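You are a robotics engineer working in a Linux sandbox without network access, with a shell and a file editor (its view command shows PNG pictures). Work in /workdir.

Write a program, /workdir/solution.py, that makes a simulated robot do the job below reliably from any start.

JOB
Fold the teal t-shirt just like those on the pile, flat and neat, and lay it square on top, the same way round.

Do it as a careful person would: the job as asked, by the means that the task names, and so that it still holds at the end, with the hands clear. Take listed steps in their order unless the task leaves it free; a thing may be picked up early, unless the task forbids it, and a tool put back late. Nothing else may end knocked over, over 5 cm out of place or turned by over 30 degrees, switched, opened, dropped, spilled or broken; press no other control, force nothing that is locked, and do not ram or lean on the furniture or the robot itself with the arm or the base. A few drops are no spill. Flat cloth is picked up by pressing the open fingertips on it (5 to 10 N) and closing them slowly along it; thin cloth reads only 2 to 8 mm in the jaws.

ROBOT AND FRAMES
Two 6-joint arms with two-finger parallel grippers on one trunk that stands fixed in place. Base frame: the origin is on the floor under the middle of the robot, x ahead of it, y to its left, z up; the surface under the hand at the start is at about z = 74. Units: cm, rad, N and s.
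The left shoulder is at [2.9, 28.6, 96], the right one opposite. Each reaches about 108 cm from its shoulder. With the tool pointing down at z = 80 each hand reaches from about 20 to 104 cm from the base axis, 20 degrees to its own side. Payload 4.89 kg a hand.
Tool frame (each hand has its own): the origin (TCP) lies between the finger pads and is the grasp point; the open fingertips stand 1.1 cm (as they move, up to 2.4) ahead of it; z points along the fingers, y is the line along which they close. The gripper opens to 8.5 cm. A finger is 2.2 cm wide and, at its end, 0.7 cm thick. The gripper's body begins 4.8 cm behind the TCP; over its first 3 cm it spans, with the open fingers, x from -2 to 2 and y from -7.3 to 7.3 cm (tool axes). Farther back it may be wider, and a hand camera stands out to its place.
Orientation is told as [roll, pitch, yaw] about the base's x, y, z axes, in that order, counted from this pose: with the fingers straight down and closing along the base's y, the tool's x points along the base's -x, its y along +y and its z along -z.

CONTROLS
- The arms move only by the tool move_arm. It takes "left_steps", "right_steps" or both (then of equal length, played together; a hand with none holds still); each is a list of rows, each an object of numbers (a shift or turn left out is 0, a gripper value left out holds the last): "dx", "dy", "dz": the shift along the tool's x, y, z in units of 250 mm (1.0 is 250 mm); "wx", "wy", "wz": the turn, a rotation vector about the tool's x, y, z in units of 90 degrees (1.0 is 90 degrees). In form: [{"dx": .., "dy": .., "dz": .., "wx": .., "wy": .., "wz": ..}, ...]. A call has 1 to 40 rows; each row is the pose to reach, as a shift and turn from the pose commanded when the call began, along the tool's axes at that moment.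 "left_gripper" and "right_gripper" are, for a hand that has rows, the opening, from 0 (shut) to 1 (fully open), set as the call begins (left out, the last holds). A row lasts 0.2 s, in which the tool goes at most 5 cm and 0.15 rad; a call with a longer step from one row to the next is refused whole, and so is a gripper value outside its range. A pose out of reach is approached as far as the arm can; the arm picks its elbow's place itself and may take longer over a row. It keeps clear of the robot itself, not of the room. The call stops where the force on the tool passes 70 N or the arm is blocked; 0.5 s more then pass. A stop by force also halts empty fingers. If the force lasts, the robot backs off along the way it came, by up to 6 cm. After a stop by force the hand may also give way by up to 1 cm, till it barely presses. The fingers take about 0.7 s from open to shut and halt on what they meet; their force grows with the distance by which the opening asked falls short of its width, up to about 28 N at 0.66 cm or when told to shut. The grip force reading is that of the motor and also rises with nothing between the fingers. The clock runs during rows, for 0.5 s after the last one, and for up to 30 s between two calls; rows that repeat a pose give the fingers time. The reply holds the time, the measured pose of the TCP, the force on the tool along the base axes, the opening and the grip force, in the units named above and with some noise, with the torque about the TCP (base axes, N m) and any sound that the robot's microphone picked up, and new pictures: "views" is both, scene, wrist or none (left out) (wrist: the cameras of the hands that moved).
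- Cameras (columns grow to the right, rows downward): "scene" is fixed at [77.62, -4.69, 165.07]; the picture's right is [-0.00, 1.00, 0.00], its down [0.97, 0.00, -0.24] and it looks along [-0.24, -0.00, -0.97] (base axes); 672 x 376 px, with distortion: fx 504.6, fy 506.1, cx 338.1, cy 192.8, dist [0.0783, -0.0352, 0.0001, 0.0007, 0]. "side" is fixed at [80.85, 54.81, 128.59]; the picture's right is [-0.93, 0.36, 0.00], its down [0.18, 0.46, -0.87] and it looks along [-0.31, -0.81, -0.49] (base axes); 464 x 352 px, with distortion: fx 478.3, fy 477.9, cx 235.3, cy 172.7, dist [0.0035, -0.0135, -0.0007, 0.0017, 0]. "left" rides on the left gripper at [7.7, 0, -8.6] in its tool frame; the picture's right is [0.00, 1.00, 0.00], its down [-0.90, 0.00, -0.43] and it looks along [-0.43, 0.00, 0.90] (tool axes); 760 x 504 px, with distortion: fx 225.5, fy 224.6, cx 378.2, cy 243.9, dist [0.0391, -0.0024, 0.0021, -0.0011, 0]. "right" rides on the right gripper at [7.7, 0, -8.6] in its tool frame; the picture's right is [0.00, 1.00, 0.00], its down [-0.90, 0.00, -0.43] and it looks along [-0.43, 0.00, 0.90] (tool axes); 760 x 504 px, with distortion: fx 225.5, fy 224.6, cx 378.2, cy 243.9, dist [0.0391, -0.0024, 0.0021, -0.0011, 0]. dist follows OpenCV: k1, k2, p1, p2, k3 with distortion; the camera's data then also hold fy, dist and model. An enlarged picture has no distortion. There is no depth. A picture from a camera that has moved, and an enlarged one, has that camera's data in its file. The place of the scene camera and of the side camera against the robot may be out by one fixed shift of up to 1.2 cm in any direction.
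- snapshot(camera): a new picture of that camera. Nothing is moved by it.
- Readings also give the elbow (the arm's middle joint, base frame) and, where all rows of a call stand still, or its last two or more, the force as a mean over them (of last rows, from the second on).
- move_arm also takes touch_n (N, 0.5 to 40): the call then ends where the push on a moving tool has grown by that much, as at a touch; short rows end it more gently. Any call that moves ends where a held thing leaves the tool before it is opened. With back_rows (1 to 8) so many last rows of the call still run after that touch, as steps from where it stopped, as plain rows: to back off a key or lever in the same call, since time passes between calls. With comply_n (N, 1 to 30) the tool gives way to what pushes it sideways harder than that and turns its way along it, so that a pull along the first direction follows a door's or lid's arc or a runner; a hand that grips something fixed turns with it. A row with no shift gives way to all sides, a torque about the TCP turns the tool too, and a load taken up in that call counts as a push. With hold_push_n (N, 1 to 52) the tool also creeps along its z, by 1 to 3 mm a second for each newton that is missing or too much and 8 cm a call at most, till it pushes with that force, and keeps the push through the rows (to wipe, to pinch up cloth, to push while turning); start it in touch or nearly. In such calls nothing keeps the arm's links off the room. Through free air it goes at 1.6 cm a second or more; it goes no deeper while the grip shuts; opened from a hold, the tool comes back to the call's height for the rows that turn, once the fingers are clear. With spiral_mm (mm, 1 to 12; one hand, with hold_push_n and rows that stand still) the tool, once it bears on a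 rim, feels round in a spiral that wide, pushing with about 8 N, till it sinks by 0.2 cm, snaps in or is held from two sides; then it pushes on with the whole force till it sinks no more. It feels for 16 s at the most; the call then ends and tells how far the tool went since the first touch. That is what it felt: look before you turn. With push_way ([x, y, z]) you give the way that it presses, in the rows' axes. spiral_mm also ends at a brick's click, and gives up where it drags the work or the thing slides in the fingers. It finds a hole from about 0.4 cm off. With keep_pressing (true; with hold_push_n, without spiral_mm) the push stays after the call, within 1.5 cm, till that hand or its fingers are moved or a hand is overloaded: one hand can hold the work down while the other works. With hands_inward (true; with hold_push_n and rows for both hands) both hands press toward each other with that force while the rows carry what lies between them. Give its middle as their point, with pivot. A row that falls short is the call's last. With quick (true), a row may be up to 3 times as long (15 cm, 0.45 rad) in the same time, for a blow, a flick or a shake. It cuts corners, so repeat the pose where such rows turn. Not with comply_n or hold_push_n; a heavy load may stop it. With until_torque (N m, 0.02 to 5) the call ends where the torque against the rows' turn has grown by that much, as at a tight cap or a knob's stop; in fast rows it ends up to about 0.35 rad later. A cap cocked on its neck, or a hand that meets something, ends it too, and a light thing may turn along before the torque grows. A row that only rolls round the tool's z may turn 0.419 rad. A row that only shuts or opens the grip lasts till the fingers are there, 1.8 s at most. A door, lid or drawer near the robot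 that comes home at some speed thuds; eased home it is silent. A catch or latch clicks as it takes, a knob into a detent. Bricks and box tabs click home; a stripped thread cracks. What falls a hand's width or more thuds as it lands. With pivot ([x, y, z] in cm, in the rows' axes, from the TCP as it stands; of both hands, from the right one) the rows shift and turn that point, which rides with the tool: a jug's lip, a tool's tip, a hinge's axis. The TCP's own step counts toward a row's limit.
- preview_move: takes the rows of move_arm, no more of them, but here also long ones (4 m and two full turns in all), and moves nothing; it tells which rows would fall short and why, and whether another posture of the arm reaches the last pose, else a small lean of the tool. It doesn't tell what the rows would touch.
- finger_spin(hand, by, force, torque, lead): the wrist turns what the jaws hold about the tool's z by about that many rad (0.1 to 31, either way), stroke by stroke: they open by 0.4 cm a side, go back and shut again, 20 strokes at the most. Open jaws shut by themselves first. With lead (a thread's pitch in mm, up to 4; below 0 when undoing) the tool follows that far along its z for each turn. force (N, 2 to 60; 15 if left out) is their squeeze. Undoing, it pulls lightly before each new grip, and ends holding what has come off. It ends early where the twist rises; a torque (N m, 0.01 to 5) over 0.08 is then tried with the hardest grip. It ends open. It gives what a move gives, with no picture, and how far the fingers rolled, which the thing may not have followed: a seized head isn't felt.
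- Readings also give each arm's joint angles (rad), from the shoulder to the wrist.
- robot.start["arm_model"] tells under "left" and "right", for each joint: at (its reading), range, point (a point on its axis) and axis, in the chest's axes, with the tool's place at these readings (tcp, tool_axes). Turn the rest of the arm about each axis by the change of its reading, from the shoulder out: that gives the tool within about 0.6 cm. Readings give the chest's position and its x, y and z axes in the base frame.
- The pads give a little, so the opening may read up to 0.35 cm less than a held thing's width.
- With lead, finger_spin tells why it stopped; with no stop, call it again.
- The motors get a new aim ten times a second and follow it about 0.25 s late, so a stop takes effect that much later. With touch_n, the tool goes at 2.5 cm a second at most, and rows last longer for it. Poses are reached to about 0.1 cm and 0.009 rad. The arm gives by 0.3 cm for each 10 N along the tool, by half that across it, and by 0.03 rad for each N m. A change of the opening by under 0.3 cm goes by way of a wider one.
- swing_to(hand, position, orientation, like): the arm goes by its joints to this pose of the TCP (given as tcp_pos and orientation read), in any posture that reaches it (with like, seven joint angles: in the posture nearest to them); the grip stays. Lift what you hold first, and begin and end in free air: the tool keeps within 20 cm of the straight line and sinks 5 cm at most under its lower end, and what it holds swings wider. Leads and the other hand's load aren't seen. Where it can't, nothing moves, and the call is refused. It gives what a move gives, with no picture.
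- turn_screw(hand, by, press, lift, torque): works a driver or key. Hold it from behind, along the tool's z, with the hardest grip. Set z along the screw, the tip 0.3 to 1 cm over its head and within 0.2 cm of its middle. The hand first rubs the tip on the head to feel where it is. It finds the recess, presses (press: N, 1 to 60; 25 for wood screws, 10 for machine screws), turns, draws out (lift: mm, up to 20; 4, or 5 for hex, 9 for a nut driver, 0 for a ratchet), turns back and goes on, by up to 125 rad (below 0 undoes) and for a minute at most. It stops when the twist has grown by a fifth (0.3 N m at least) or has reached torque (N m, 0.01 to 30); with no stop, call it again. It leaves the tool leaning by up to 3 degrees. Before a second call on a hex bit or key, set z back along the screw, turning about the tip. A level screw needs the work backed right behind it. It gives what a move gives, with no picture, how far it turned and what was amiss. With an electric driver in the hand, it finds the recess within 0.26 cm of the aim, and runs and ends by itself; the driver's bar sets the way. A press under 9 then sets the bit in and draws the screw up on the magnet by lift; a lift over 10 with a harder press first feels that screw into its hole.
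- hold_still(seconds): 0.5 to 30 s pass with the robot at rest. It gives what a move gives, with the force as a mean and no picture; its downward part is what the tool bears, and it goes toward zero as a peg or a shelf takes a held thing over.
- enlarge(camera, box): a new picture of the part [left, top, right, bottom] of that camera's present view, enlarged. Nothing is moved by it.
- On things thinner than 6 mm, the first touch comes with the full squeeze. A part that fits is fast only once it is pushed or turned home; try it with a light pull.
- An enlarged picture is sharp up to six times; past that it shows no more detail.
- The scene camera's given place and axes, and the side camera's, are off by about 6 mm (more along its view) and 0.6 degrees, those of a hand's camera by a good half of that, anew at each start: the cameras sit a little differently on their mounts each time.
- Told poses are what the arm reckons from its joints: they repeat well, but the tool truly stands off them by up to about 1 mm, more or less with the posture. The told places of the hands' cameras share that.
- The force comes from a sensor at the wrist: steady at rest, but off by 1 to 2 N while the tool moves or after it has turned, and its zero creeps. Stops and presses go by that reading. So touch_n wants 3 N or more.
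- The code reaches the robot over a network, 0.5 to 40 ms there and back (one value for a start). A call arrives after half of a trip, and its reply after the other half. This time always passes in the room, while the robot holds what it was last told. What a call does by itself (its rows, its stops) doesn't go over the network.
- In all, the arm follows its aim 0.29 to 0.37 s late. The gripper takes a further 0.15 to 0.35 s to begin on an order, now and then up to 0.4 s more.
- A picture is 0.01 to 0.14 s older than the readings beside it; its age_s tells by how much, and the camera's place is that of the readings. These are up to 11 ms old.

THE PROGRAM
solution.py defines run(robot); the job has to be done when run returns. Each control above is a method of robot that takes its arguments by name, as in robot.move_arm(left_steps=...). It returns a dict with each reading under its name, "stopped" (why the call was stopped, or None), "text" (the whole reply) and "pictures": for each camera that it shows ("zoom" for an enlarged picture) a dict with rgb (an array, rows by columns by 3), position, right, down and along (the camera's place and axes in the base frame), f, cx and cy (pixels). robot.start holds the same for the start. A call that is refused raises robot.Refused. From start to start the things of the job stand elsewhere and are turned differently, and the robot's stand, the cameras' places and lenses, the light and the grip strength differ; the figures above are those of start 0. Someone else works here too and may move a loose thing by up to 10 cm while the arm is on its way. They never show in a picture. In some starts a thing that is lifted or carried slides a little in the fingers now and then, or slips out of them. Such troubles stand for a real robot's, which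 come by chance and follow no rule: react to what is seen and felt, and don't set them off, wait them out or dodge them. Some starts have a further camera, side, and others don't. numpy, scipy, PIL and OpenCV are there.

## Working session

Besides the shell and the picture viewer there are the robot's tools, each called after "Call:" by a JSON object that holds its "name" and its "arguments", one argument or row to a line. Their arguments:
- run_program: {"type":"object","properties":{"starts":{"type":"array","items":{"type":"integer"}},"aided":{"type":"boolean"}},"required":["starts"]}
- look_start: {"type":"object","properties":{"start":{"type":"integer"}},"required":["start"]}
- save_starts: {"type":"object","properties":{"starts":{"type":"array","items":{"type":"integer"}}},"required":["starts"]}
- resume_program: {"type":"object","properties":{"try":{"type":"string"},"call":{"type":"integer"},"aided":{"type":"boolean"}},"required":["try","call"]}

Start 0 reads:
clock: 0.0
left_tcp_pos: [53.31, 17.43, 109.54]
left_orientation: [0.0, 0.0, 0.002]
left_contact_force: [0.0, 0.0, 0.0]
left_ft_torque: [0.0, 0.0, 0.0]
left_opening: 8.52
left_finger_force: 0.0
left_joint angles: [0.225, 0.063, 0.0, 1.627, 1.691, 1.571, 0.227]
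left_elbow: [8.4, 40.7, 138.39]
right_tcp_pos: [57.64, -30.49, 101.32]
right_orientation: [0.0, 0.002, 0.002]
right_contact_force: [0.0, 0.0, 0.0]
right_ft_torque: [0.0, 0.0, 0.0]
right_opening: 8.52
right_finger_force: 0.1
right_joint angles: [-0.038, 0.098, 0.0, 1.805, 1.901, 1.571, -0.038]
right_elbow: [10.19, -41.51, 138.31]
chest position: [0.01, 0.01, 95.99]
chest axes: [[1.0, 0.0004, 0.0], [-0.0004, 1.0, 0.0], [0.0, 0.0, 1.0]]
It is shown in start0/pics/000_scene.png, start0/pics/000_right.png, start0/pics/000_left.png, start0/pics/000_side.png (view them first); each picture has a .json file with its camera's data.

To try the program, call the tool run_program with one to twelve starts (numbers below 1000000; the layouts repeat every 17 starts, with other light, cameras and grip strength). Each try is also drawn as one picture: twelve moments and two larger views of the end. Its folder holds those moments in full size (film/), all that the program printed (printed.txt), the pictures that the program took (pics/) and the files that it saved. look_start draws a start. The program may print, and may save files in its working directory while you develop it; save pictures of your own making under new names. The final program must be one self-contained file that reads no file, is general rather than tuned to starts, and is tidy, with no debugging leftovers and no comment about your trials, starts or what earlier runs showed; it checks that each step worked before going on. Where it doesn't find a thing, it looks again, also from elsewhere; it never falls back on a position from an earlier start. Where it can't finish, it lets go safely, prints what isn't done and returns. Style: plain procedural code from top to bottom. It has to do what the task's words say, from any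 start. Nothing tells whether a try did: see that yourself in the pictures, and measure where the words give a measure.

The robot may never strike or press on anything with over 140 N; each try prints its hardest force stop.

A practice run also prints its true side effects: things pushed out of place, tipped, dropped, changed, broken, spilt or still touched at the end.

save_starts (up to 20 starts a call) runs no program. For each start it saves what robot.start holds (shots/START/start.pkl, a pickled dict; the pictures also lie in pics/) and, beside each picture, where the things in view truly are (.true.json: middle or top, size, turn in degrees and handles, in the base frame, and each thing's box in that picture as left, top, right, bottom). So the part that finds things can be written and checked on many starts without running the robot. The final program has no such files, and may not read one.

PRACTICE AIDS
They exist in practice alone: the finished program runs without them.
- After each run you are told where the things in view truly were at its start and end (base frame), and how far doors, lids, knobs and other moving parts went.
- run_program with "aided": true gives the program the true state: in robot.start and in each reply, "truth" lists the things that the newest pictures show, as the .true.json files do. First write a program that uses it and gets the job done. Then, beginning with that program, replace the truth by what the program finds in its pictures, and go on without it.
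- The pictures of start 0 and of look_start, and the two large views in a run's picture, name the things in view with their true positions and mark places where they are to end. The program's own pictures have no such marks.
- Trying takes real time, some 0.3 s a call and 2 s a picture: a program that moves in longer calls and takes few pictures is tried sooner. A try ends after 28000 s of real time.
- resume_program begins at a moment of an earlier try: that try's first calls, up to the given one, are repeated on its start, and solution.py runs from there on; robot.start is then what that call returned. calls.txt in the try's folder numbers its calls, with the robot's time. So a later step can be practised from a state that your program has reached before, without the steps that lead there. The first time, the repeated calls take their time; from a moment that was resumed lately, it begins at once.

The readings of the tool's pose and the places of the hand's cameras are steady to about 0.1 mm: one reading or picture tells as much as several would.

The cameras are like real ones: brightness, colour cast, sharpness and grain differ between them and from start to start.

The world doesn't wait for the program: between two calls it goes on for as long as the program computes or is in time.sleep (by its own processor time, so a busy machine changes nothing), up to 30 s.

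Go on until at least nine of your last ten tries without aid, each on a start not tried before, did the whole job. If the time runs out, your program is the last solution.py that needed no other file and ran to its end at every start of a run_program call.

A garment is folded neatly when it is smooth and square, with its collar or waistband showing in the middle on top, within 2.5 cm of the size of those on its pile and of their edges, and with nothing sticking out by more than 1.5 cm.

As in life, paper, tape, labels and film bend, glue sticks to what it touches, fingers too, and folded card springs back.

```bash
cd /workdir; ls -laR . | head -50; nproc; free -g; python3 -V; cat start0/pics/*.json
```

```text
.:
total 16
drwxr-xr-x  4 agent agent 4096 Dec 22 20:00 .
drwxr-xr-x 22 root  root  4096 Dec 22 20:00 ..
drwxr-xr-x  2 agent agent 4096 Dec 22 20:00 pics
drwxr-xr-x  3 agent agent 4096 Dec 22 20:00 start0

./pics:
total 8
drwxr-xr-x 2 agent agent 4096 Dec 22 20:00 .
drwxr-xr-x 4 agent agent 4096 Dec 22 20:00 ..

./start0:
total 12
drwxr-xr-x 3 agent agent 4096 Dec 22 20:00 .
drwxr-xr-x 4 agent agent 4096 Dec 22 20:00 ..
drwxr-xr-x 2 agent agent 4096 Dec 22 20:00 pics

./start0/pics:
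total 1492
drwxr-xr-x 2 agent agent   4096 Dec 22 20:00 .
drwxr-xr-x 3 agent agent   4096 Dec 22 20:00 ..
-rw-r--r-- 1 agent agent    273 Jan  1  1970 000_left.json
-rw-r--r-- 1 agent agent 472075 Jan  1  1970 000_left.png
-rw-r--r-- 1 agent agent    271 Jan  1  1970 000_right.json
-rw-r--r-- 1 agent agent 449422 Jan  1  1970 000_right.png
-rw-r--r-- 1 agent agent    271 Jan  1  1970 000_scene.json
-rw-r--r-- 1 agent agent 373180 Jan  1  1970 000_scene.png
-rw-r--r-- 1 agent agent    275 Jan  1  1970 000_side.json
-rw-r--r-- 1 agent agent 200206 Jan  1  1970 000_side.png
2
               total        used        free      shared  buff/cache   available
Mem:               3           0           3           0           0           3
Swap:              0           0           0
Python 3.13.15
{"position": [45.51, 17.53, 118.13], "right": [-0.0002, 1.0, -0.0002], "down": [0.9035, 0.0003, 0.4286], "along": [0.4286, -0.0001, -0.9035], "f": 225.5, "cx": 378.2, "cy": 243.9, "fy": 224.6, "dist": [0.0391, -0.0024, 0.0021, -0.0011, 0], "model": "radial", "age_s": 0.05}{"position": [50.03, -30.49, 110.08], "right": [0.0003, 1.0, 0.0], "down": [0.9044, -0.0002, 0.4267], "along": [0.4267, -0.0002, -0.9044], "f": 225.5, "cx": 378.2, "cy": 243.9, "fy": 224.6, "dist": [0.0391, -0.0024, 0.0021, -0.0011, 0], "model": "radial", "age_s": 0.024}{"position": [77.62, -4.69, 165.07], "right": [-0.0046, 1.0, 0.0], "down": [0.9707, 0.0044, -0.2402], "along": [-0.2402, -0.0011, -0.9707], "f": 504.6, "cx": 338.1, "cy": 192.8, "fy": 506.1, "dist": [0.0783, -0.0352, 0.0001, 0.0007, 0], "model": "radial", "age_s": 0.053}{"position": [80.85, 54.81, 128.59], "right": [-0.9338, 0.3578, 0.0], "down": [0.1765, 0.4605, -0.8699], "along": [-0.3113, -0.8123, -0.4932], "f": 478.3, "cx": 235.3, "cy": 172.7, "fy":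 477.9, "dist": [0.0035, -0.0135, -0.0007, 0.0017, 0], "model": "radial", "age_s": 0.054}
```

View /workdir/start0/pics/000_scene.png

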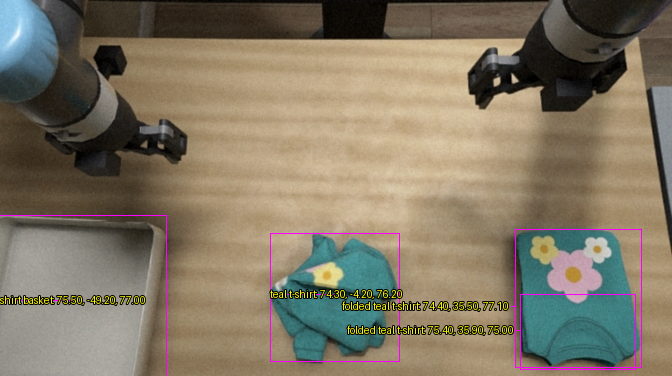

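View /workdir/start0/pics/000_left.png

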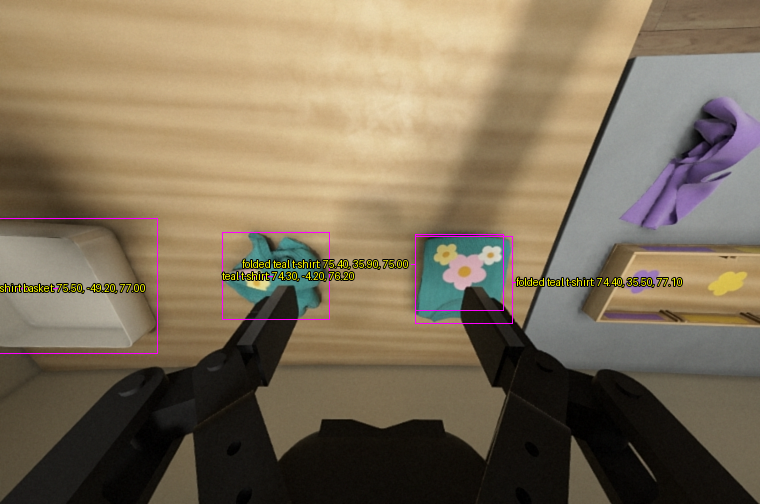

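View /workdir/start0/pics/000_right.png

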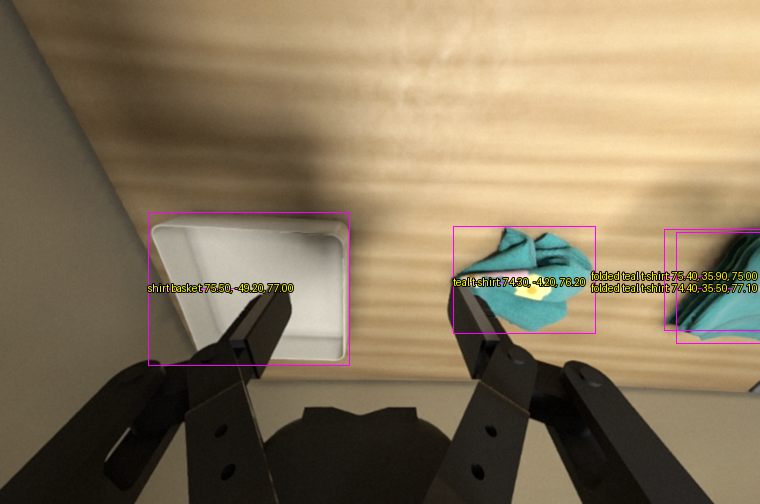

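View /workdir/start0/pics/000_side.png

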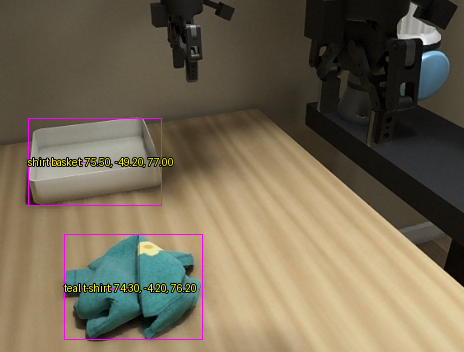

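Call:
{"name": "save_starts", "arguments": {
  "starts": [0,1,2,3,4,5,6,7,8,9,10,11,12,13,14,15,16]
}}

```text
shots/0: start.pkl, pics/000_scene.true.json, pics/000_right.true.json, pics/000_left.true.json, pics/000_side.true.json
shots/1: start.pkl, pics/000_scene.true.json, pics/000_right.true.json, pics/000_left.true.json, pics/000_side.true.json
shots/2: start.pkl, pics/000_scene.true.json, pics/000_right.true.json, pics/000_left.true.json, pics/000_side.true.json
shots/3: start.pkl, pics/000_scene.true.json, pics/000_right.true.json, pics/000_left.true.json, pics/000_side.true.json
shots/4: start.pkl, pics/000_scene.true.json, pics/000_right.true.json, pics/000_left.true.json, pics/000_side.true.json
shots/5: start.pkl, pics/000_scene.true.json, pics/000_right.true.json, pics/000_left.true.json, pics/000_side.true.json
shots/6: start.pkl, pics/000_scene.true.json, pics/000_right.true.json, pics/000_left.true.json, pics/000_side.true.json
shots/7: start.pkl, pics/000_scene.true.json, pics/000_right.true.json, pics/000_left.true.json, pics/000_side.true.json
shots/8: start.pkl, pics/000_scene.true.json, pics/000_right.true.json, pics/000_left.true.json, pics/000_side.true.json
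shots/9: start.pkl, pics/000_scene.true.json, pics/000_right.true.json, pics/000_left.true.json, pics/000_side.true.json
shots/10: start.pkl, pics/000_scene.true.json, pics/000_right.true.json, pics/000_left.true.json, pics/000_side.true.json
shots/11: start.pkl, pics/000_scene.true.json, pics/000_right.true.json, pics/000_left.true.json, pics/000_side.true.json
shots/12: start.pkl, pics/000_scene.true.json, pics/000_right.true.json, pics/000_left.true.json, pics/000_side.true.json
shots/13: start.pkl, pics/000_scene.true.json, pics/000_right.true.json, pics/000_left.true.json, pics/000_side.true.json
shots/14: start.pkl, pics/000_scene.true.json, pics/000_right.true.json, pics/000_left.true.json, pics/000_side.true.json
shots/15: start.pkl, pics/000_scene.true.json, pics/000_right.true.json, pics/000_left.true.json, pics/000_side.true.json
shots/16: start.pkl, pics/000_scene.true.json, pics/000_right.true.json, pics/000_left.true.json, pics/000_side.true.json
```

```bash
cd /workdir; ls shots/0 shots/0/pics; cat shots/0/pics/000_scene.true.json; python3 -c "
import pickle
d=pickle.load(open('shots/0/start.pkl','rb'))
for k,v in d.items():
    if k=='pictures':
        for c,p in v.items(): print(c,{a:(b if a!='rgb' else b.shape) for a,b in p.items()})
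    else: print(k,v)
"; pip list 2>/dev/null; which gcc g++ cc clang
```

```text
shots/0:
pics
start.pkl

shots/0/pics:
000_left.json
000_left.png
000_left.true.json
000_right.json
000_right.png
000_right.true.json
000_scene.json
000_scene.png
000_scene.true.json
000_side.json
000_side.png
000_side.true.json
{"time_s": 0.0, "things": [{"name": "teal t-shirt", "centre": [74.3, -4.2, 76.2], "corners": [[66.2, 1.7, 75.0], [73.6, -15.6, 76.0], [84.8, -11.3, 75.5], [82.5, 3.5, 74.2]], "top_z": 81.0, "own_corners": [[79.4, -3.5, 74.5], [77.6, -4.4, 74.2], [70.5, 1.5, 74.1], [82.7, -12.0, 74.1]], "lies_open": 0.23, "neck": [69.5, -8.6, 74.2], "box": [270, 233, 399, 361]}, {"name": "shirt basket", "centre": [75.5, -49.2, 77.0], "size": [27.0, 27.0, 6.0], "yaw": -93.0, "tilt": 0, "foot_top_z": [74.0, 80.0], "box": [-13, 215, 166, 391]}, {"name": "folded teal t-shirt", "centre": [74.4, 35.5, 77.1], "size": [18.9, 22.9, 2.1], "yaw": -89.0, "tilt": 0, "foot_top_z": [76.1, 78.2], "box": [515, 229, 641, 367]}, {"name": "folded teal t-shirt", "centre": [75.4, 35.9, 75.0], "size": [18.9, 22.9, 2.1], "yaw": -91.0, "tilt": 0, "foot_top_z": [73.8, 76.2], "box": [520, 294, 635, 369]}]}stopped None
text clock: 0.0
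left_tcp_pos: [53.31, 17.43, 109.54]
left_orientation: [0.0, 0.0, 0.002]
left_contact_force: [0.0, 0.0, 0.0]
left_ft_torque: [0.0, 0.0, 0.0]
left_opening: 8.52
left_finger_force: 0.0
left_joint angles: [0.225, 0.063, 0.0, 1.627, 1.691, 1.571, 0.227]
left_elbow: [8.4, 40.7, 138.39]
right_tcp_pos: [57.64, -30.49, 101.32]
right_orientation: [0.0, 0.002, 0.002]
right_contact_force: [0.0, 0.0, 0.0]
right_ft_torque: [0.0, 0.0, 0.0]
right_opening: 8.52
right_finger_force: 0.1
right_joint angles: [-0.038, 0.098, 0.0, 1.805, 1.901, 1.571, -0.038]
right_elbow: [10.19, -41.51, 138.31]
chest position: [0.01, 0.01, 95.99]
chest axes: [[1.0, 0.0004, 0.0], [-0.0004, 1.0, 0.0], [0.0, 0.0, 1.0]]
clock 0.0
left_tcp_pos [53.31, 17.43, 109.54]
left_orientation [0.0, 0.0, 0.002]
left_contact_force [0.0, 0.0, 0.0]
left_ft_torque [0.0, 0.0, 0.0]
left_opening 8.52
left_finger_force 0.0
left_joint angles [0.225, 0.063, 0.0, 1.627, 1.691, 1.571, 0.227]
left_elbow [8.4, 40.7, 138.39]
right_tcp_pos [57.64, -30.49, 101.32]
right_orientation [0.0, 0.002, 0.002]
right_contact_force [0.0, 0.0, 0.0]
right_ft_torque [0.0, 0.0, 0.0]
right_opening 8.52
right_finger_force 0.1
right_joint angles [-0.038, 0.098, 0.0, 1.805, 1.901, 1.571, -0.038]
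right_elbow [10.19, -41.51, 138.31]
chest position [0.01, 0.01, 95.99]
chest axes [[1.0, 0.0004, 0.0], [-0.0004, 1.0, 0.0], [0.0, 0.0, 1.0]]
scene {'position': array([ 77.62,  -4.69, 165.07]), 'right': array([-0.0046,  1.    ,  0.    ]), 'down': array([ 0.9707,  0.0044, -0.2402]), 'along': array([-0.2402, -0.0011, -0.9707]), 'f': 504.6, 'cx': 338.1, 'cy': 192.8, 'fy': 506.1, 'dist': array([ 0.0783, -0.0352,  0.0001,  0.0007,  0.    ]), 'model': 'radial', 'age_s': 0.053, 'rgb': (376, 672, 3)}
right {'position': array([ 50.03, -30.49, 110.08]), 'right': array([3.e-04, 1.e+00, 0.e+00]), 'down': array([ 9.044e-01, -2.000e-04,  4.267e-01]), 'along': array([ 4.267e-01, -2.000e-04, -9.044e-01]), 'f': 225.5, 'cx': 378.2, 'cy': 243.9, 'fy': 224.6, 'dist': array([ 0.0391, -0.0024,  0.0021, -0.0011,  0.    ]), 'model': 'radial', 'age_s': 0.024, 'rgb': (504, 760, 3)}
left {'position': array([ 45.51,  17.53, 118.13]), 'right': array([-2.e-04,  1.e+00, -2.e-04]), 'down': array([9.035e-01, 3.000e-04, 4.286e-01]), 'along': array([ 4.286e-01, -1.000e-04, -9.035e-01]), 'f': 225.5, 'cx': 378.2, 'cy': 243.9, 'fy': 224.6, 'dist': array([ 0.0391, -0.0024,  0.0021, -0.0011,  0.    ]), 'model': 'radial', 'age_s': 0.05, 'rgb': (504, 760, 3)}
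side {'position': array([ 80.85,  54.81, 128.59]), 'right': array([-0.9338,  0.3578,  0.    ]), 'down': array([ 0.1765,  0.4605, -0.8699]), 'along': array([-0.3113, -0.8123, -0.4932]), 'f': 478.3, 'cx': 235.3, 'cy': 172.7, 'fy': 477.9, 'dist': array([ 0.0035, -0.0135, -0.0007,  0.0017,  0.    ]), 'model': 'radial', 'age_s': 0.054, 'rgb': (352, 464, 3)}
arm_model {'left': {'at': [0.22515, 0.06336, 0.0, 1.62717, 1.69053, 1.57097, 0.22619], 'range': [[-2.96706, 2.96706], [-1.65806, 1.95477], [0.0, 0.0], [0.03491, 2.86234], [-1.15192, 4.76475], [-2.96706, 2.96706], [-3.05433, 3.05433]], 'point': [[6.0, 42.0, 0.0], [2.92, 28.55, 0.0], [2.92, 28.55, 0.0], [8.46, 40.72, 42.41], [46.4, 32.03, 37.74], [43.56, 19.65, 37.74], [53.31, 17.42, 27.74]], 'axis': [[0.0, 0.0, -1.0], [0.2233, 0.9747, 0.0], [0.0, 0.0, 0.0], [0.2233, 0.9747, 0.0], [-0.2233, -0.9747, 0.0], [0.9747, -0.2233, 0.0], [-0.0001, -0.0002, 1.0]], 'slides': [False, False, False, False, False, False, False], 'tcp': [53.31, 17.42, 13.53], 'tool_axes': [[-1.0, -0.001, -0.0001], [-0.001, 1.0, 0.0002], [0.0001, 0.0002, -1.0]]}, 'right': {'at': [-0.0377, 0.09739, 0.0, 1.80467, 1.90014, 1.5701, -0.0384], 'range': [[-2.96706, 2.96706], [-1.65806, 1.95477], [0.0, 0.0], [0.03491, 2.86234], [-1.15192, 4.76475], [-2.96706, 2.96706], [-3.05433, 3.05433]], 'point': [[6.0, -42.0, 0.0], [6.52, -28.21, 0.0], [6.52, -28.21, 0.0], [10.15, -41.46, 42.3], [47.2, -42.85, 29.55], [47.68, -30.16, 29.55], [57.65, -30.53, 19.53]], 'axis': [[0.0, 0.0, 1.0], [0.0377, 0.9993, 0.0], [0.0, 0.0, 0.0], [0.0377, 0.9993, 0.0], [-0.0377, -0.9993, 0.0], [-0.9993, 0.0377, 0.0018], [-0.0018, 0.0007, -1.0]], 'slides': [False, False, False, False, False, False, False], 'tcp': [57.63, -30.52, 5.33], 'tool_axes': [[-1.0, -0.0008, 0.0018], [-0.0008, 1.0, 0.0007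], [-0.0018, 0.0007, -1.0]]}}which: no gcc in (/usr/local/sbin:/usr/local/bin:/usr/sbin:/usr/bin:/sbin:/bin)
which: no g++ in (/usr/local/sbin:/usr/local/bin:/usr/sbin:/usr/bin:/sbin:/bin)
which: no cc in (/usr/local/sbin:/usr/local/bin:/usr/sbin:/usr/bin:/sbin:/bin)
which: no clang in (/usr/local/sbin:/usr/local/bin:/usr/sbin:/usr/bin:/sbin:/bin)
```

```bash
cd /workdir; mkdir -p tmp; python3 -c "
import pickle,json,numpy as np,cv2
ims=[]
for s in range(17):
    d=pickle.load(open(f'shots/{s}/start.pkl','rb'))
    p=d['pictures']['scene']
    print(s,list(d['pictures']),p['rgb'].shape,p['position'],p['along'],p['f'],d['left_tcp_pos'],d['right_tcp_pos'])
    for t in json.load(open(f'shots/{s}/pics/000_scene.true.json')): print('   ',t)
    im=cv2.resize(p['rgb'][:,:,::-1],(640,360)); cv2.putText(im,str(s),(5,25),0,1,(0,0,255),2); ims.append(im)
ims.append(ims[0]*0)
cv2.imwrite('tmp/a.png',np.vstack([np.hstack(ims[i:i+3]) for i in (0,3,6)]))
cv2.imwrite('tmp/b.png',np.vstack([np.hstack(ims[i:i+3]) for i in (9,12,15)]))
"
```

```text
0 ['scene', 'right', 'left', 'side'] (376, 672, 3) [ 77.62  -4.69 165.07] [-0.2402 -0.0011 -0.9707] 504.6 [53.31, 17.43, 109.54] [57.64, -30.49, 101.32]
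    time_s
    things
1 ['scene', 'right', 'left', 'side'] (376, 672, 3) [ 73.7    9.01 165.49] [-0.2463 -0.0782 -0.966 ] 504.6 [53.79, 31.81, 102.37] [64.48, -22.06, 106.09]
    time_s
    things
2 ['scene', 'right', 'left', 'side'] (376, 672, 3) [ 34.32   0.96 165.13] [ 0.2968  0.1532 -0.9426] 504.6 [62.7, 34.15, 101.06] [51.67, -21.6, 108.01]
    time_s
    things
3 ['scene', 'right', 'left', 'side'] (376, 672, 3) [ 33.07   6.24 159.45] [ 0.3836 -0.2077 -0.8998] 504.6 [53.92, 15.13, 107.58] [60.24, -34.02, 105.42]
    time_s
    things
4 ['scene', 'right', 'left', 'side'] (376, 672, 3) [ 79.82   8.11 163.59] [-0.2505 -0.151  -0.9563] 504.6 [67.02, 33.89, 100.56] [53.32, -17.06, 104.62]
    time_s
    things
5 ['scene', 'right', 'left', 'side'] (376, 672, 3) [6.7550e+01 7.0000e-02 1.6452e+02] [-0.1987  0.1605 -0.9668] 504.6 [49.31, 26.79, 110.1] [53.27, -17.44, 108.56]
    time_s
    things
6 ['scene', 'right', 'left', 'side'] (376, 672, 3) [ 75.3    8.62 170.58] [-0.1584 -0.1813 -0.9706] 504.6 [57.32, 37.37, 100.84] [67.79, -25.99, 106.47]
    time_s
    things
7 ['scene', 'right', 'left', 'side'] (376, 672, 3) [ 74.47  -0.86 165.28] [-0.2508  0.0433 -0.9671] 504.6 [49.78, 25.7, 109.36] [52.9, -18.48, 106.41]
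    time_s
    things
8 ['scene', 'right', 'left', 'side'] (376, 672, 3) [ 60.18   6.97 169.95] [-0.0576 -0.2116 -0.9757] 504.6 [62.07, 29.84, 104.54] [66.66, -28.34, 106.64]
    time_s
    things
9 ['scene', 'right', 'left', 'side'] (376, 672, 3) [ 34.23  -7.58 154.98] [ 0.4056  0.2135 -0.8888] 504.6 [56.0, 27.19, 102.38] [57.71, -16.05, 100.5]
    time_s
    things
10 ['scene', 'right', 'left', 'side'] (376, 672, 3) [ 33.7    7.56 160.27] [ 0.3861 -0.0617 -0.9204] 504.6 [60.56, 27.9, 105.76] [52.39, -19.89, 106.03]
    time_s
    things
11 ['scene', 'right', 'left', 'side'] (376, 672, 3) [ 70.45  10.97 163.77] [-0.1373 -0.1846 -0.9732] 504.6 [63.45, 31.38, 100.64] [63.58, -21.34, 101.6]
    time_s
    things
12 ['scene', 'right', 'left', 'side'] (376, 672, 3) [ 60.64  12.5  163.52] [-0.0757 -0.2766 -0.958 ] 504.6 [59.98, 30.26, 102.69] [53.66, -16.18, 106.9]
    time_s
    things
13 ['scene', 'right', 'left', 'side'] (376, 672, 3) [ 72.77  -4.23 159.83] [-0.2725  0.0222 -0.9619] 504.6 [59.37, 32.64, 102.81] [54.12, -14.63, 104.32]
    time_s
    things
14 ['scene', 'right', 'left', 'side'] (376, 672, 3) [ 34.78  17.15 162.35] [ 0.369  -0.1693 -0.9139] 504.6 [58.88, 29.03, 107.88] [61.53, -24.32, 101.55]
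    time_s
    things
15 ['scene', 'right', 'left', 'side'] (376, 672, 3) [ 31.86  -5.16 168.42] [ 0.405   0.1997 -0.8922] 504.6 [67.13, 43.94, 110.07] [52.35, -19.88, 108.14]
    time_s
    things
16 ['scene', 'right', 'left', 'side'] (376, 672, 3) [ 31.12  11.03 165.84] [ 0.3947 -0.0645 -0.9165] 504.6 [67.71, 35.83, 99.62] [64.31, -23.39, 107.23]
    time_s
    things
```

View /workdir/tmp/a.png

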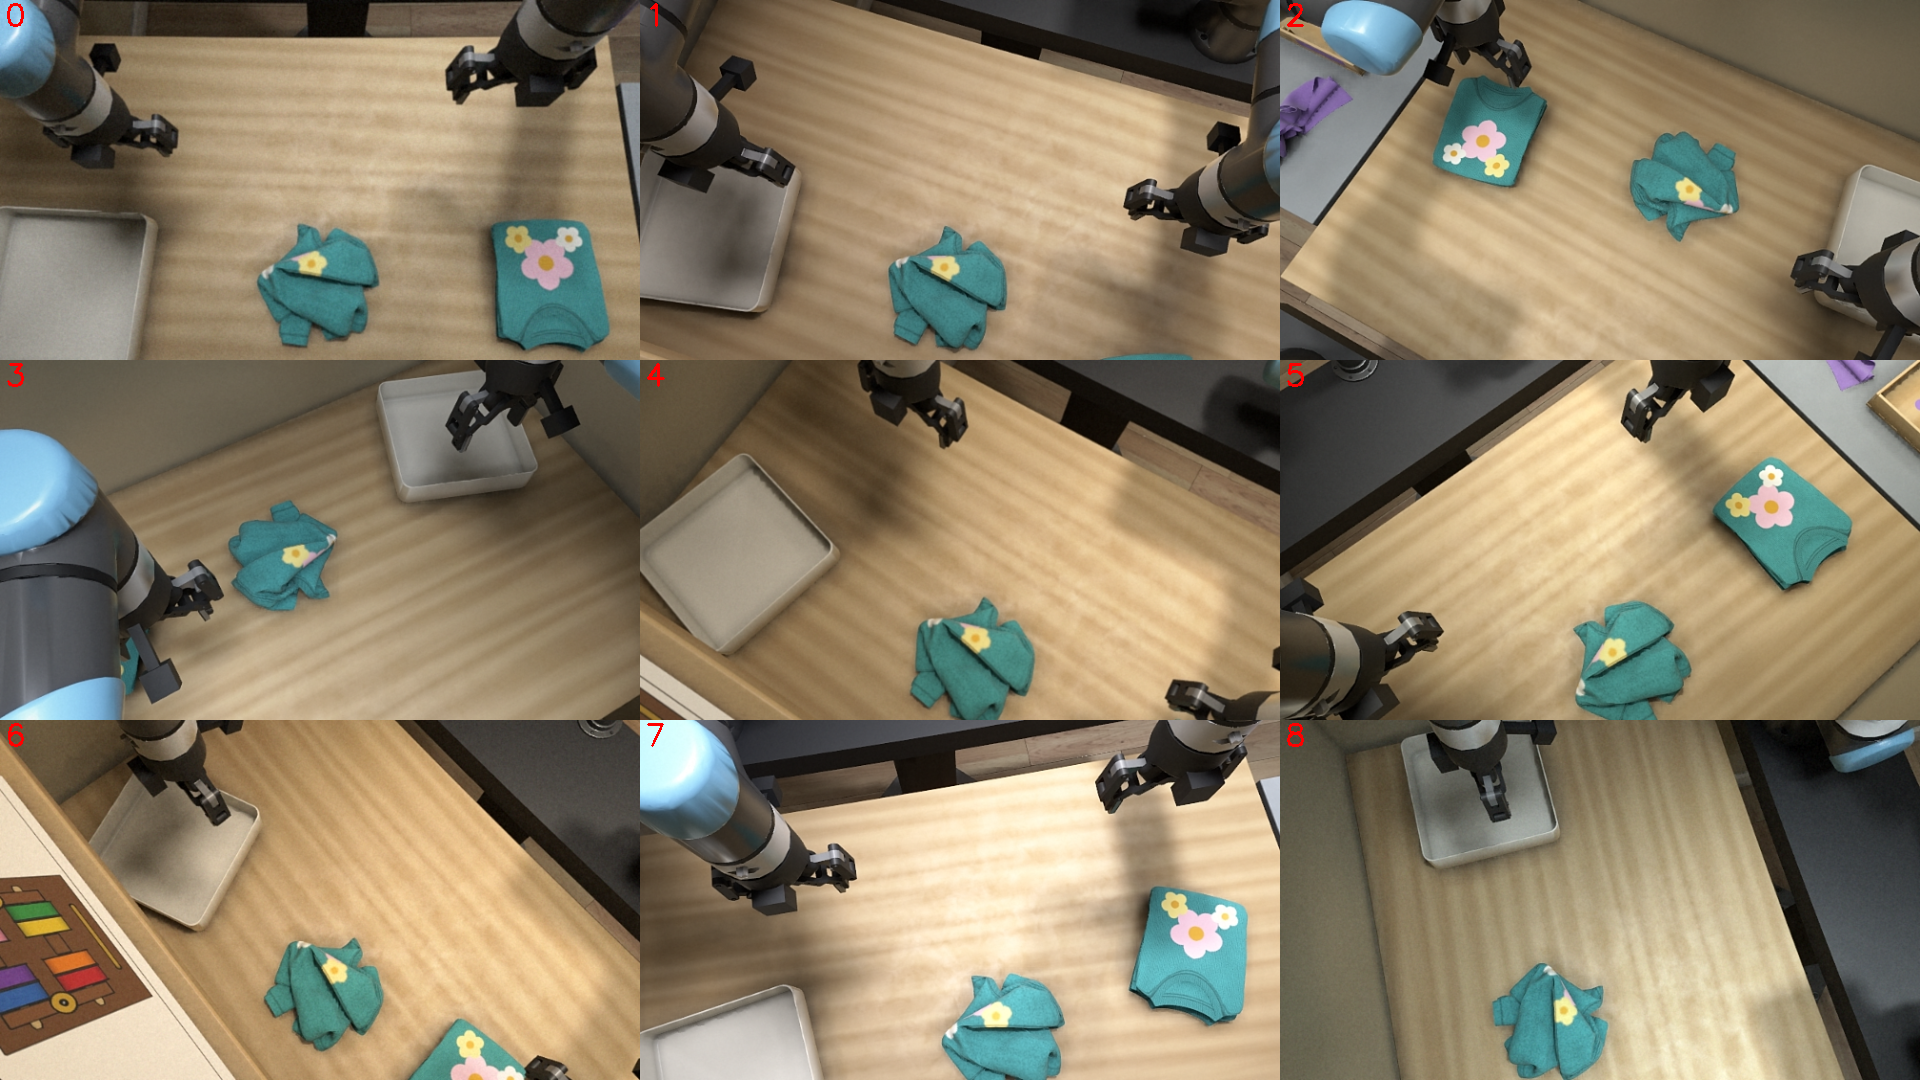

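View /workdir/tmp/b.png

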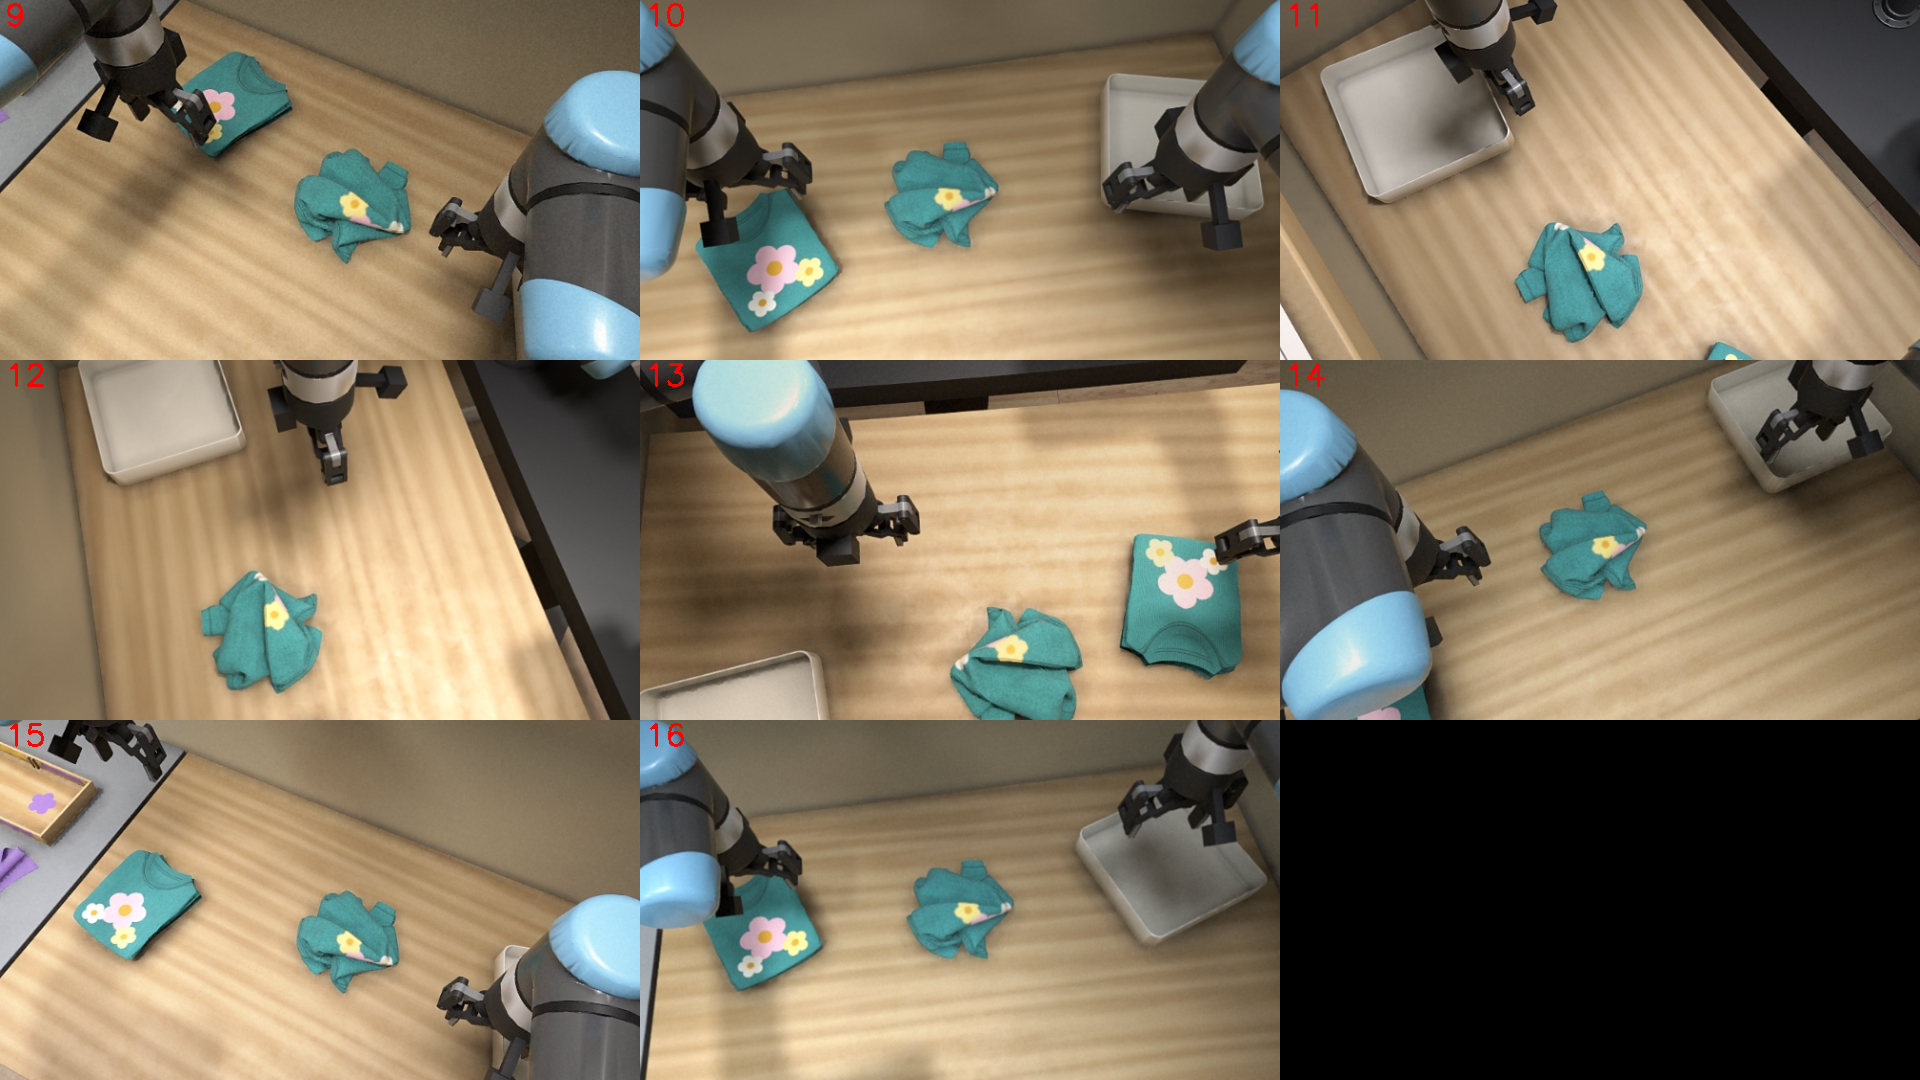

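```bash
cd /workdir; cat > lib0.py <<'EOF'
import time
import numpy as np
import cv2
from scipy.spatial.transform import Rotation as Rot

DOWN = np.diag([-1.0, 1.0, -1.0])
S = {}

def note(reply):
    for k, v in reply.items():
        if k not in ('pictures', 'text'):
            S[k] = v
    return reply

def pose(hand):
    return np.array(S[hand + '_tcp_pos'], float), Rot.from_euler('xyz', S[hand + '_orientation']).as_matrix() @ DOWN

def ori(yaw=0.0, pitch=0.0, roll=0.0):
    return Rot.from_euler('xyz', [roll, pitch, yaw]).as_matrix() @ DOWN

CMD = {}
def begin(robot):
    note(robot.start)
    for h in ('left', 'right'):
        CMD[h] = pose(h)

def rows_for(hand, poses):
    p0, R0 = CMD[hand]
    out = []
    for p, R in poses:
        d = R0.T @ (np.asarray(p, float) - p0) / 25.0
        w = Rot.from_matrix(R0.T @ R).as_rotvec() / (np.pi / 2)
        out.append(dict(dx=float(d[0]), dy=float(d[1]), dz=float(d[2]), wx=float(w[0]), wy=float(w[1]), wz=float(w[2])))
    return out

def play(robot, paths, grip=None, **kw):
    n = max(len(v) for v in paths.values())
    paths = {h: list(v) + [v[-1]] * (n - len(v)) for h, v in paths.items()}
    views = kw.pop('views', None)
    for i in range(0, n, 40):
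        a = dict(kw)
        for h, v in paths.items():
            a[h + '_steps'] = rows_for(h, v[i:i + 40])
            if grip and h in grip:
                a[h + '_gripper'] = float(grip[h])
        if views and i + 40 >= n:
            a['views'] = views
        t = time.time()
        r = note(robot.move_arm(**a))
        for h, v in paths.items():
            CMD[h] = v[i:i + 40][-1]
            if r['stopped'] or 'hold_push_n' in kw or np.linalg.norm(pose(h)[0] - CMD[h][0]) > 1.0:
                CMD[h] = pose(h)
        print('t=%.1f real %.1f' % (r['clock'], time.time() - t), r['stopped'], *[(h, S[h + '_tcp_pos'], S[h + '_contact_force'], S[h + '_opening'], S[h + '_finger_force']) for h in paths], flush=True)
        if r['stopped']:
            break
    return r

def line(a, b, n):
    w = Rot.from_matrix(a[1].T @ b[1]).as_rotvec()
    return [(a[0] + (np.asarray(b[0], float) - a[0]) * t, a[1] @ Rot.from_rotvec(w * t).as_matrix()) for t in np.arange(1, n + 1) / n]

def go(robot, left=None, right=None, step=4.5, grip=None, rest=0, **kw):
    goals = {h: (np.asarray(g[0], float), CMD[h][1] if g[1] is None else g[1]) for h, g in (('left', left), ('right', right)) if g is not None}
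    n = 1
    for h, (p, R) in goals.items():
        n = max(n, int(np.ceil(np.linalg.norm(p - CMD[h][0]) / step)), int(np.ceil(Rot.from_matrix(CMD[h][1].T @ R).magnitude() / 0.14)))
    return play(robot, {h: line(CMD[h], g, n) + [g] * rest for h, g in goals.items()}, grip, **kw)
EOF
cat > exp.py <<'EOF'
def run(robot):
    begin(robot)
    t=time.time()
    print(robot.start.get('truth'))
    r=robot.enlarge(camera='scene', box=[255,215,415,375]); print(time.time()-t, {k:v for k,v in r['pictures']['zoom'].items() if k!='rgb'})
    r=robot.enlarge(camera='scene', box=[500,215,660,375]); print(time.time()-t)
    r=go(robot,left=([85,35,92],ori(0,0.44)),right=([85,-4,92],ori(0,0.44)),views='both')
    print(r['text']); print(r.keys())
    r=robot.enlarge(camera='left', box=[280,150,480,330]); print(time.time()-t)
    r=robot.enlarge(camera='right', box=[280,150,480,330]); print(time.time()-t)
    r=go(robot,left=([55,30,110],ori(0,0)),right=([74,-4,85],ori(0,0)))
    r=go(robot,right=([74,-4,75.5],None),touch_n=5)
    print(r['text'])
    r=go(robot,right=(CMD['right'][0],None),grip={'right':0},rest=5,views='both')
    r=go(robot,right=([60,-4,125],None),rest=3,views='both')
    print(r['text'], r.get('truth'))
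EOF
cat lib0.py exp.py > solution.py
```

```text
(no output)
```

Call:
{"name": "run_program", "arguments": {
  "starts": [0],
  "aided": true
}}

```text
start 0: the program ran to its end; ended at 17 s after 9 calls; force stops 0; side effects: tee is still touched; picture: runs/002_start0/film.png
truly, at the start (base frame, cm): teal t-shirt middle [74.3, -4.2, 76.2], its own corners (two of the hem, then the upper outer ends) [[79.4, -3.5, 74.5], [77.6, -4.4, 74.2], [70.5, 1.5, 74.1], [82.7, -12.0, 74.1]], the middle of its top edge [69.5, -8.6, 74.2], 23% lying open; shirt basket middle [75.5, -49.2, 77.0], turned -93.0 degrees; folded teal t-shirt middle [74.4, 35.5, 77.1], turned -89.0 degrees; folded teal t-shirt middle [75.4, 35.9, 75.0], turned -91.0 degrees
truly, at the end (base frame, cm): teal t-shirt middle [60.1, -3.5, 120.3], its own corners (two of the hem, then the upper outer ends) [[65.4, -3.6, 120.7], [62.8, -3.9, 121.3], [57.3, 2.3, 111.2], [67.5, -3.6, 114.5]], the middle of its top edge [55.3, -6.2, 117.1], 15% lying open; folded teal t-shirt middle [74.4, 35.5, 77.1], turned -89.0 degrees; folded teal t-shirt middle [75.4, 35.9, 75.0], turned -91.0 degrees
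]
left_orientation: [0.0, 0.0, 0.0]
left_contact_force: [0.4, 0.0, 0.1]
left_ft_torque: [-0.01, 0.06, 0.0]
left_opening: 8.52
left_finger_force: 0.0
left_joint angles: [-0.03, -0.009, 0.0, 1.688, 1.679, 1.571, -0.028]
left_elbow: [5.7, 41.29, 138.5]
right_tcp_pos: [74.06, -4.02, 76.28]
right_orientation: [-0.002, 0.002, -0.003]
right_contact_force: [-1.0, -0.5, 3.5]
right_ft_torque: [0.02, -0.1, 0.01]
right_opening: 8.52
right_finger_force: 0.3
right_joint angles: [0.337, 0.922, 0.0, 1.218, 2.138, 1.573, 0.34]
right_elbow: [37.7, -30.2, 121.7]
right joints allow a turn about the tool's z of: [2.618, -3.316]
chest position: [-0.0, 0.01, 95.99]
chest axes: [[1.0, 0.0, 0.0001], [0.0, 1.0, 0.0], [-0.0001, 0.0, 1.0]]
stopped in row 3 (right hand): the force on the tool changed by as much as was asked; the commanded pose now lies on the row's line, as far along as the tool got
t=13.7 real 61.0 None ('right', [74.28, -3.95, 77.3], [1.4, 0.4, 20.7], 1.56, 26.6)
t=17.5 real 35.8 None ('right', [59.91, -4.07, 123.92], [0.1, -0.4, -1.1], 1.27, 27.8)
clock: 17.5
left_tcp_pos: [55.02, 30.02, 110.04]
left_orientation: [0.0, 0.0, 0.0]
left_contact_force: [0.0, 0.0, 0.0]
left_mean force: [0.17, -0.03, 0.03]
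left_ft_torque: [-0.01, 0.01, 0.01]
left_opening: 8.52
left_finger_force: 0.1
left_joint angles: [-0.03, -0.009, 0.0, 1.688, 1.679, 1.571, -0.028]
left_elbow: [5.7, 41.29, 138.5]
right_tcp_pos: [59.91, -4.07, 123.92]
right_orientation: [-0.005, -0.002, 0.0]
right_contact_force: [0.1, -0.4, -1.1]
right_mean force: [-0.7, -0.36, -0.24]
right_ft_torque: [0.03, 0.02, 0.02]
right_opening: 1.27
right_finger_force: 27.8
right_joint angles: [0.41, 0.431, 0.0, 0.787, 1.218, 1.576, 0.412]
right_elbow: [21.99, -34.29, 134.59]
right joints allow a turn about the tool's z of: [2.618, -3.316]
chest position: [0.01, 0.01, 95.99]
chest axes: [[1.0, 0.0, 0.0], [0.0, 1.0, 0.0], [0.0, 0.0, 1.0]] [{'name': 'teal t-shirt', 'centre': [60.1, -3.5, 120.3], 'corners': [[51.6, 1.2, 114.5], [50.1, -6.1, 116.2], [70.2, -7.0, 119.8], [69.8, 0.4, 118.7]], 'top_z': 126.4, 'own_corners': [[65.4, -3.6, 120.7], [62.8, -3.9, 121.3], [57.3, 2.3, 111.2], [67.5, -3.6, 114.5]], 'lies_open': 0.15, 'neck': [55.3, -6.2, 117.1]}, {'name': 'folded teal t-shirt', 'centre': [74.4, 35.5, 77.1], 'size': [18.9, 22.9, 2.1], 'yaw': -89.0, 'tilt': 0, 'foot_top_z': [76.1, 78.2]}, {'name': 'folded teal t-shirt', 'centre': [75.4, 35.9, 75.0], 'size': [18.9, 22.9, 2.1], 'yaw': -91.0, 'tilt': 0, 'foot_top_z': [73.8, 76.2]}]
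```

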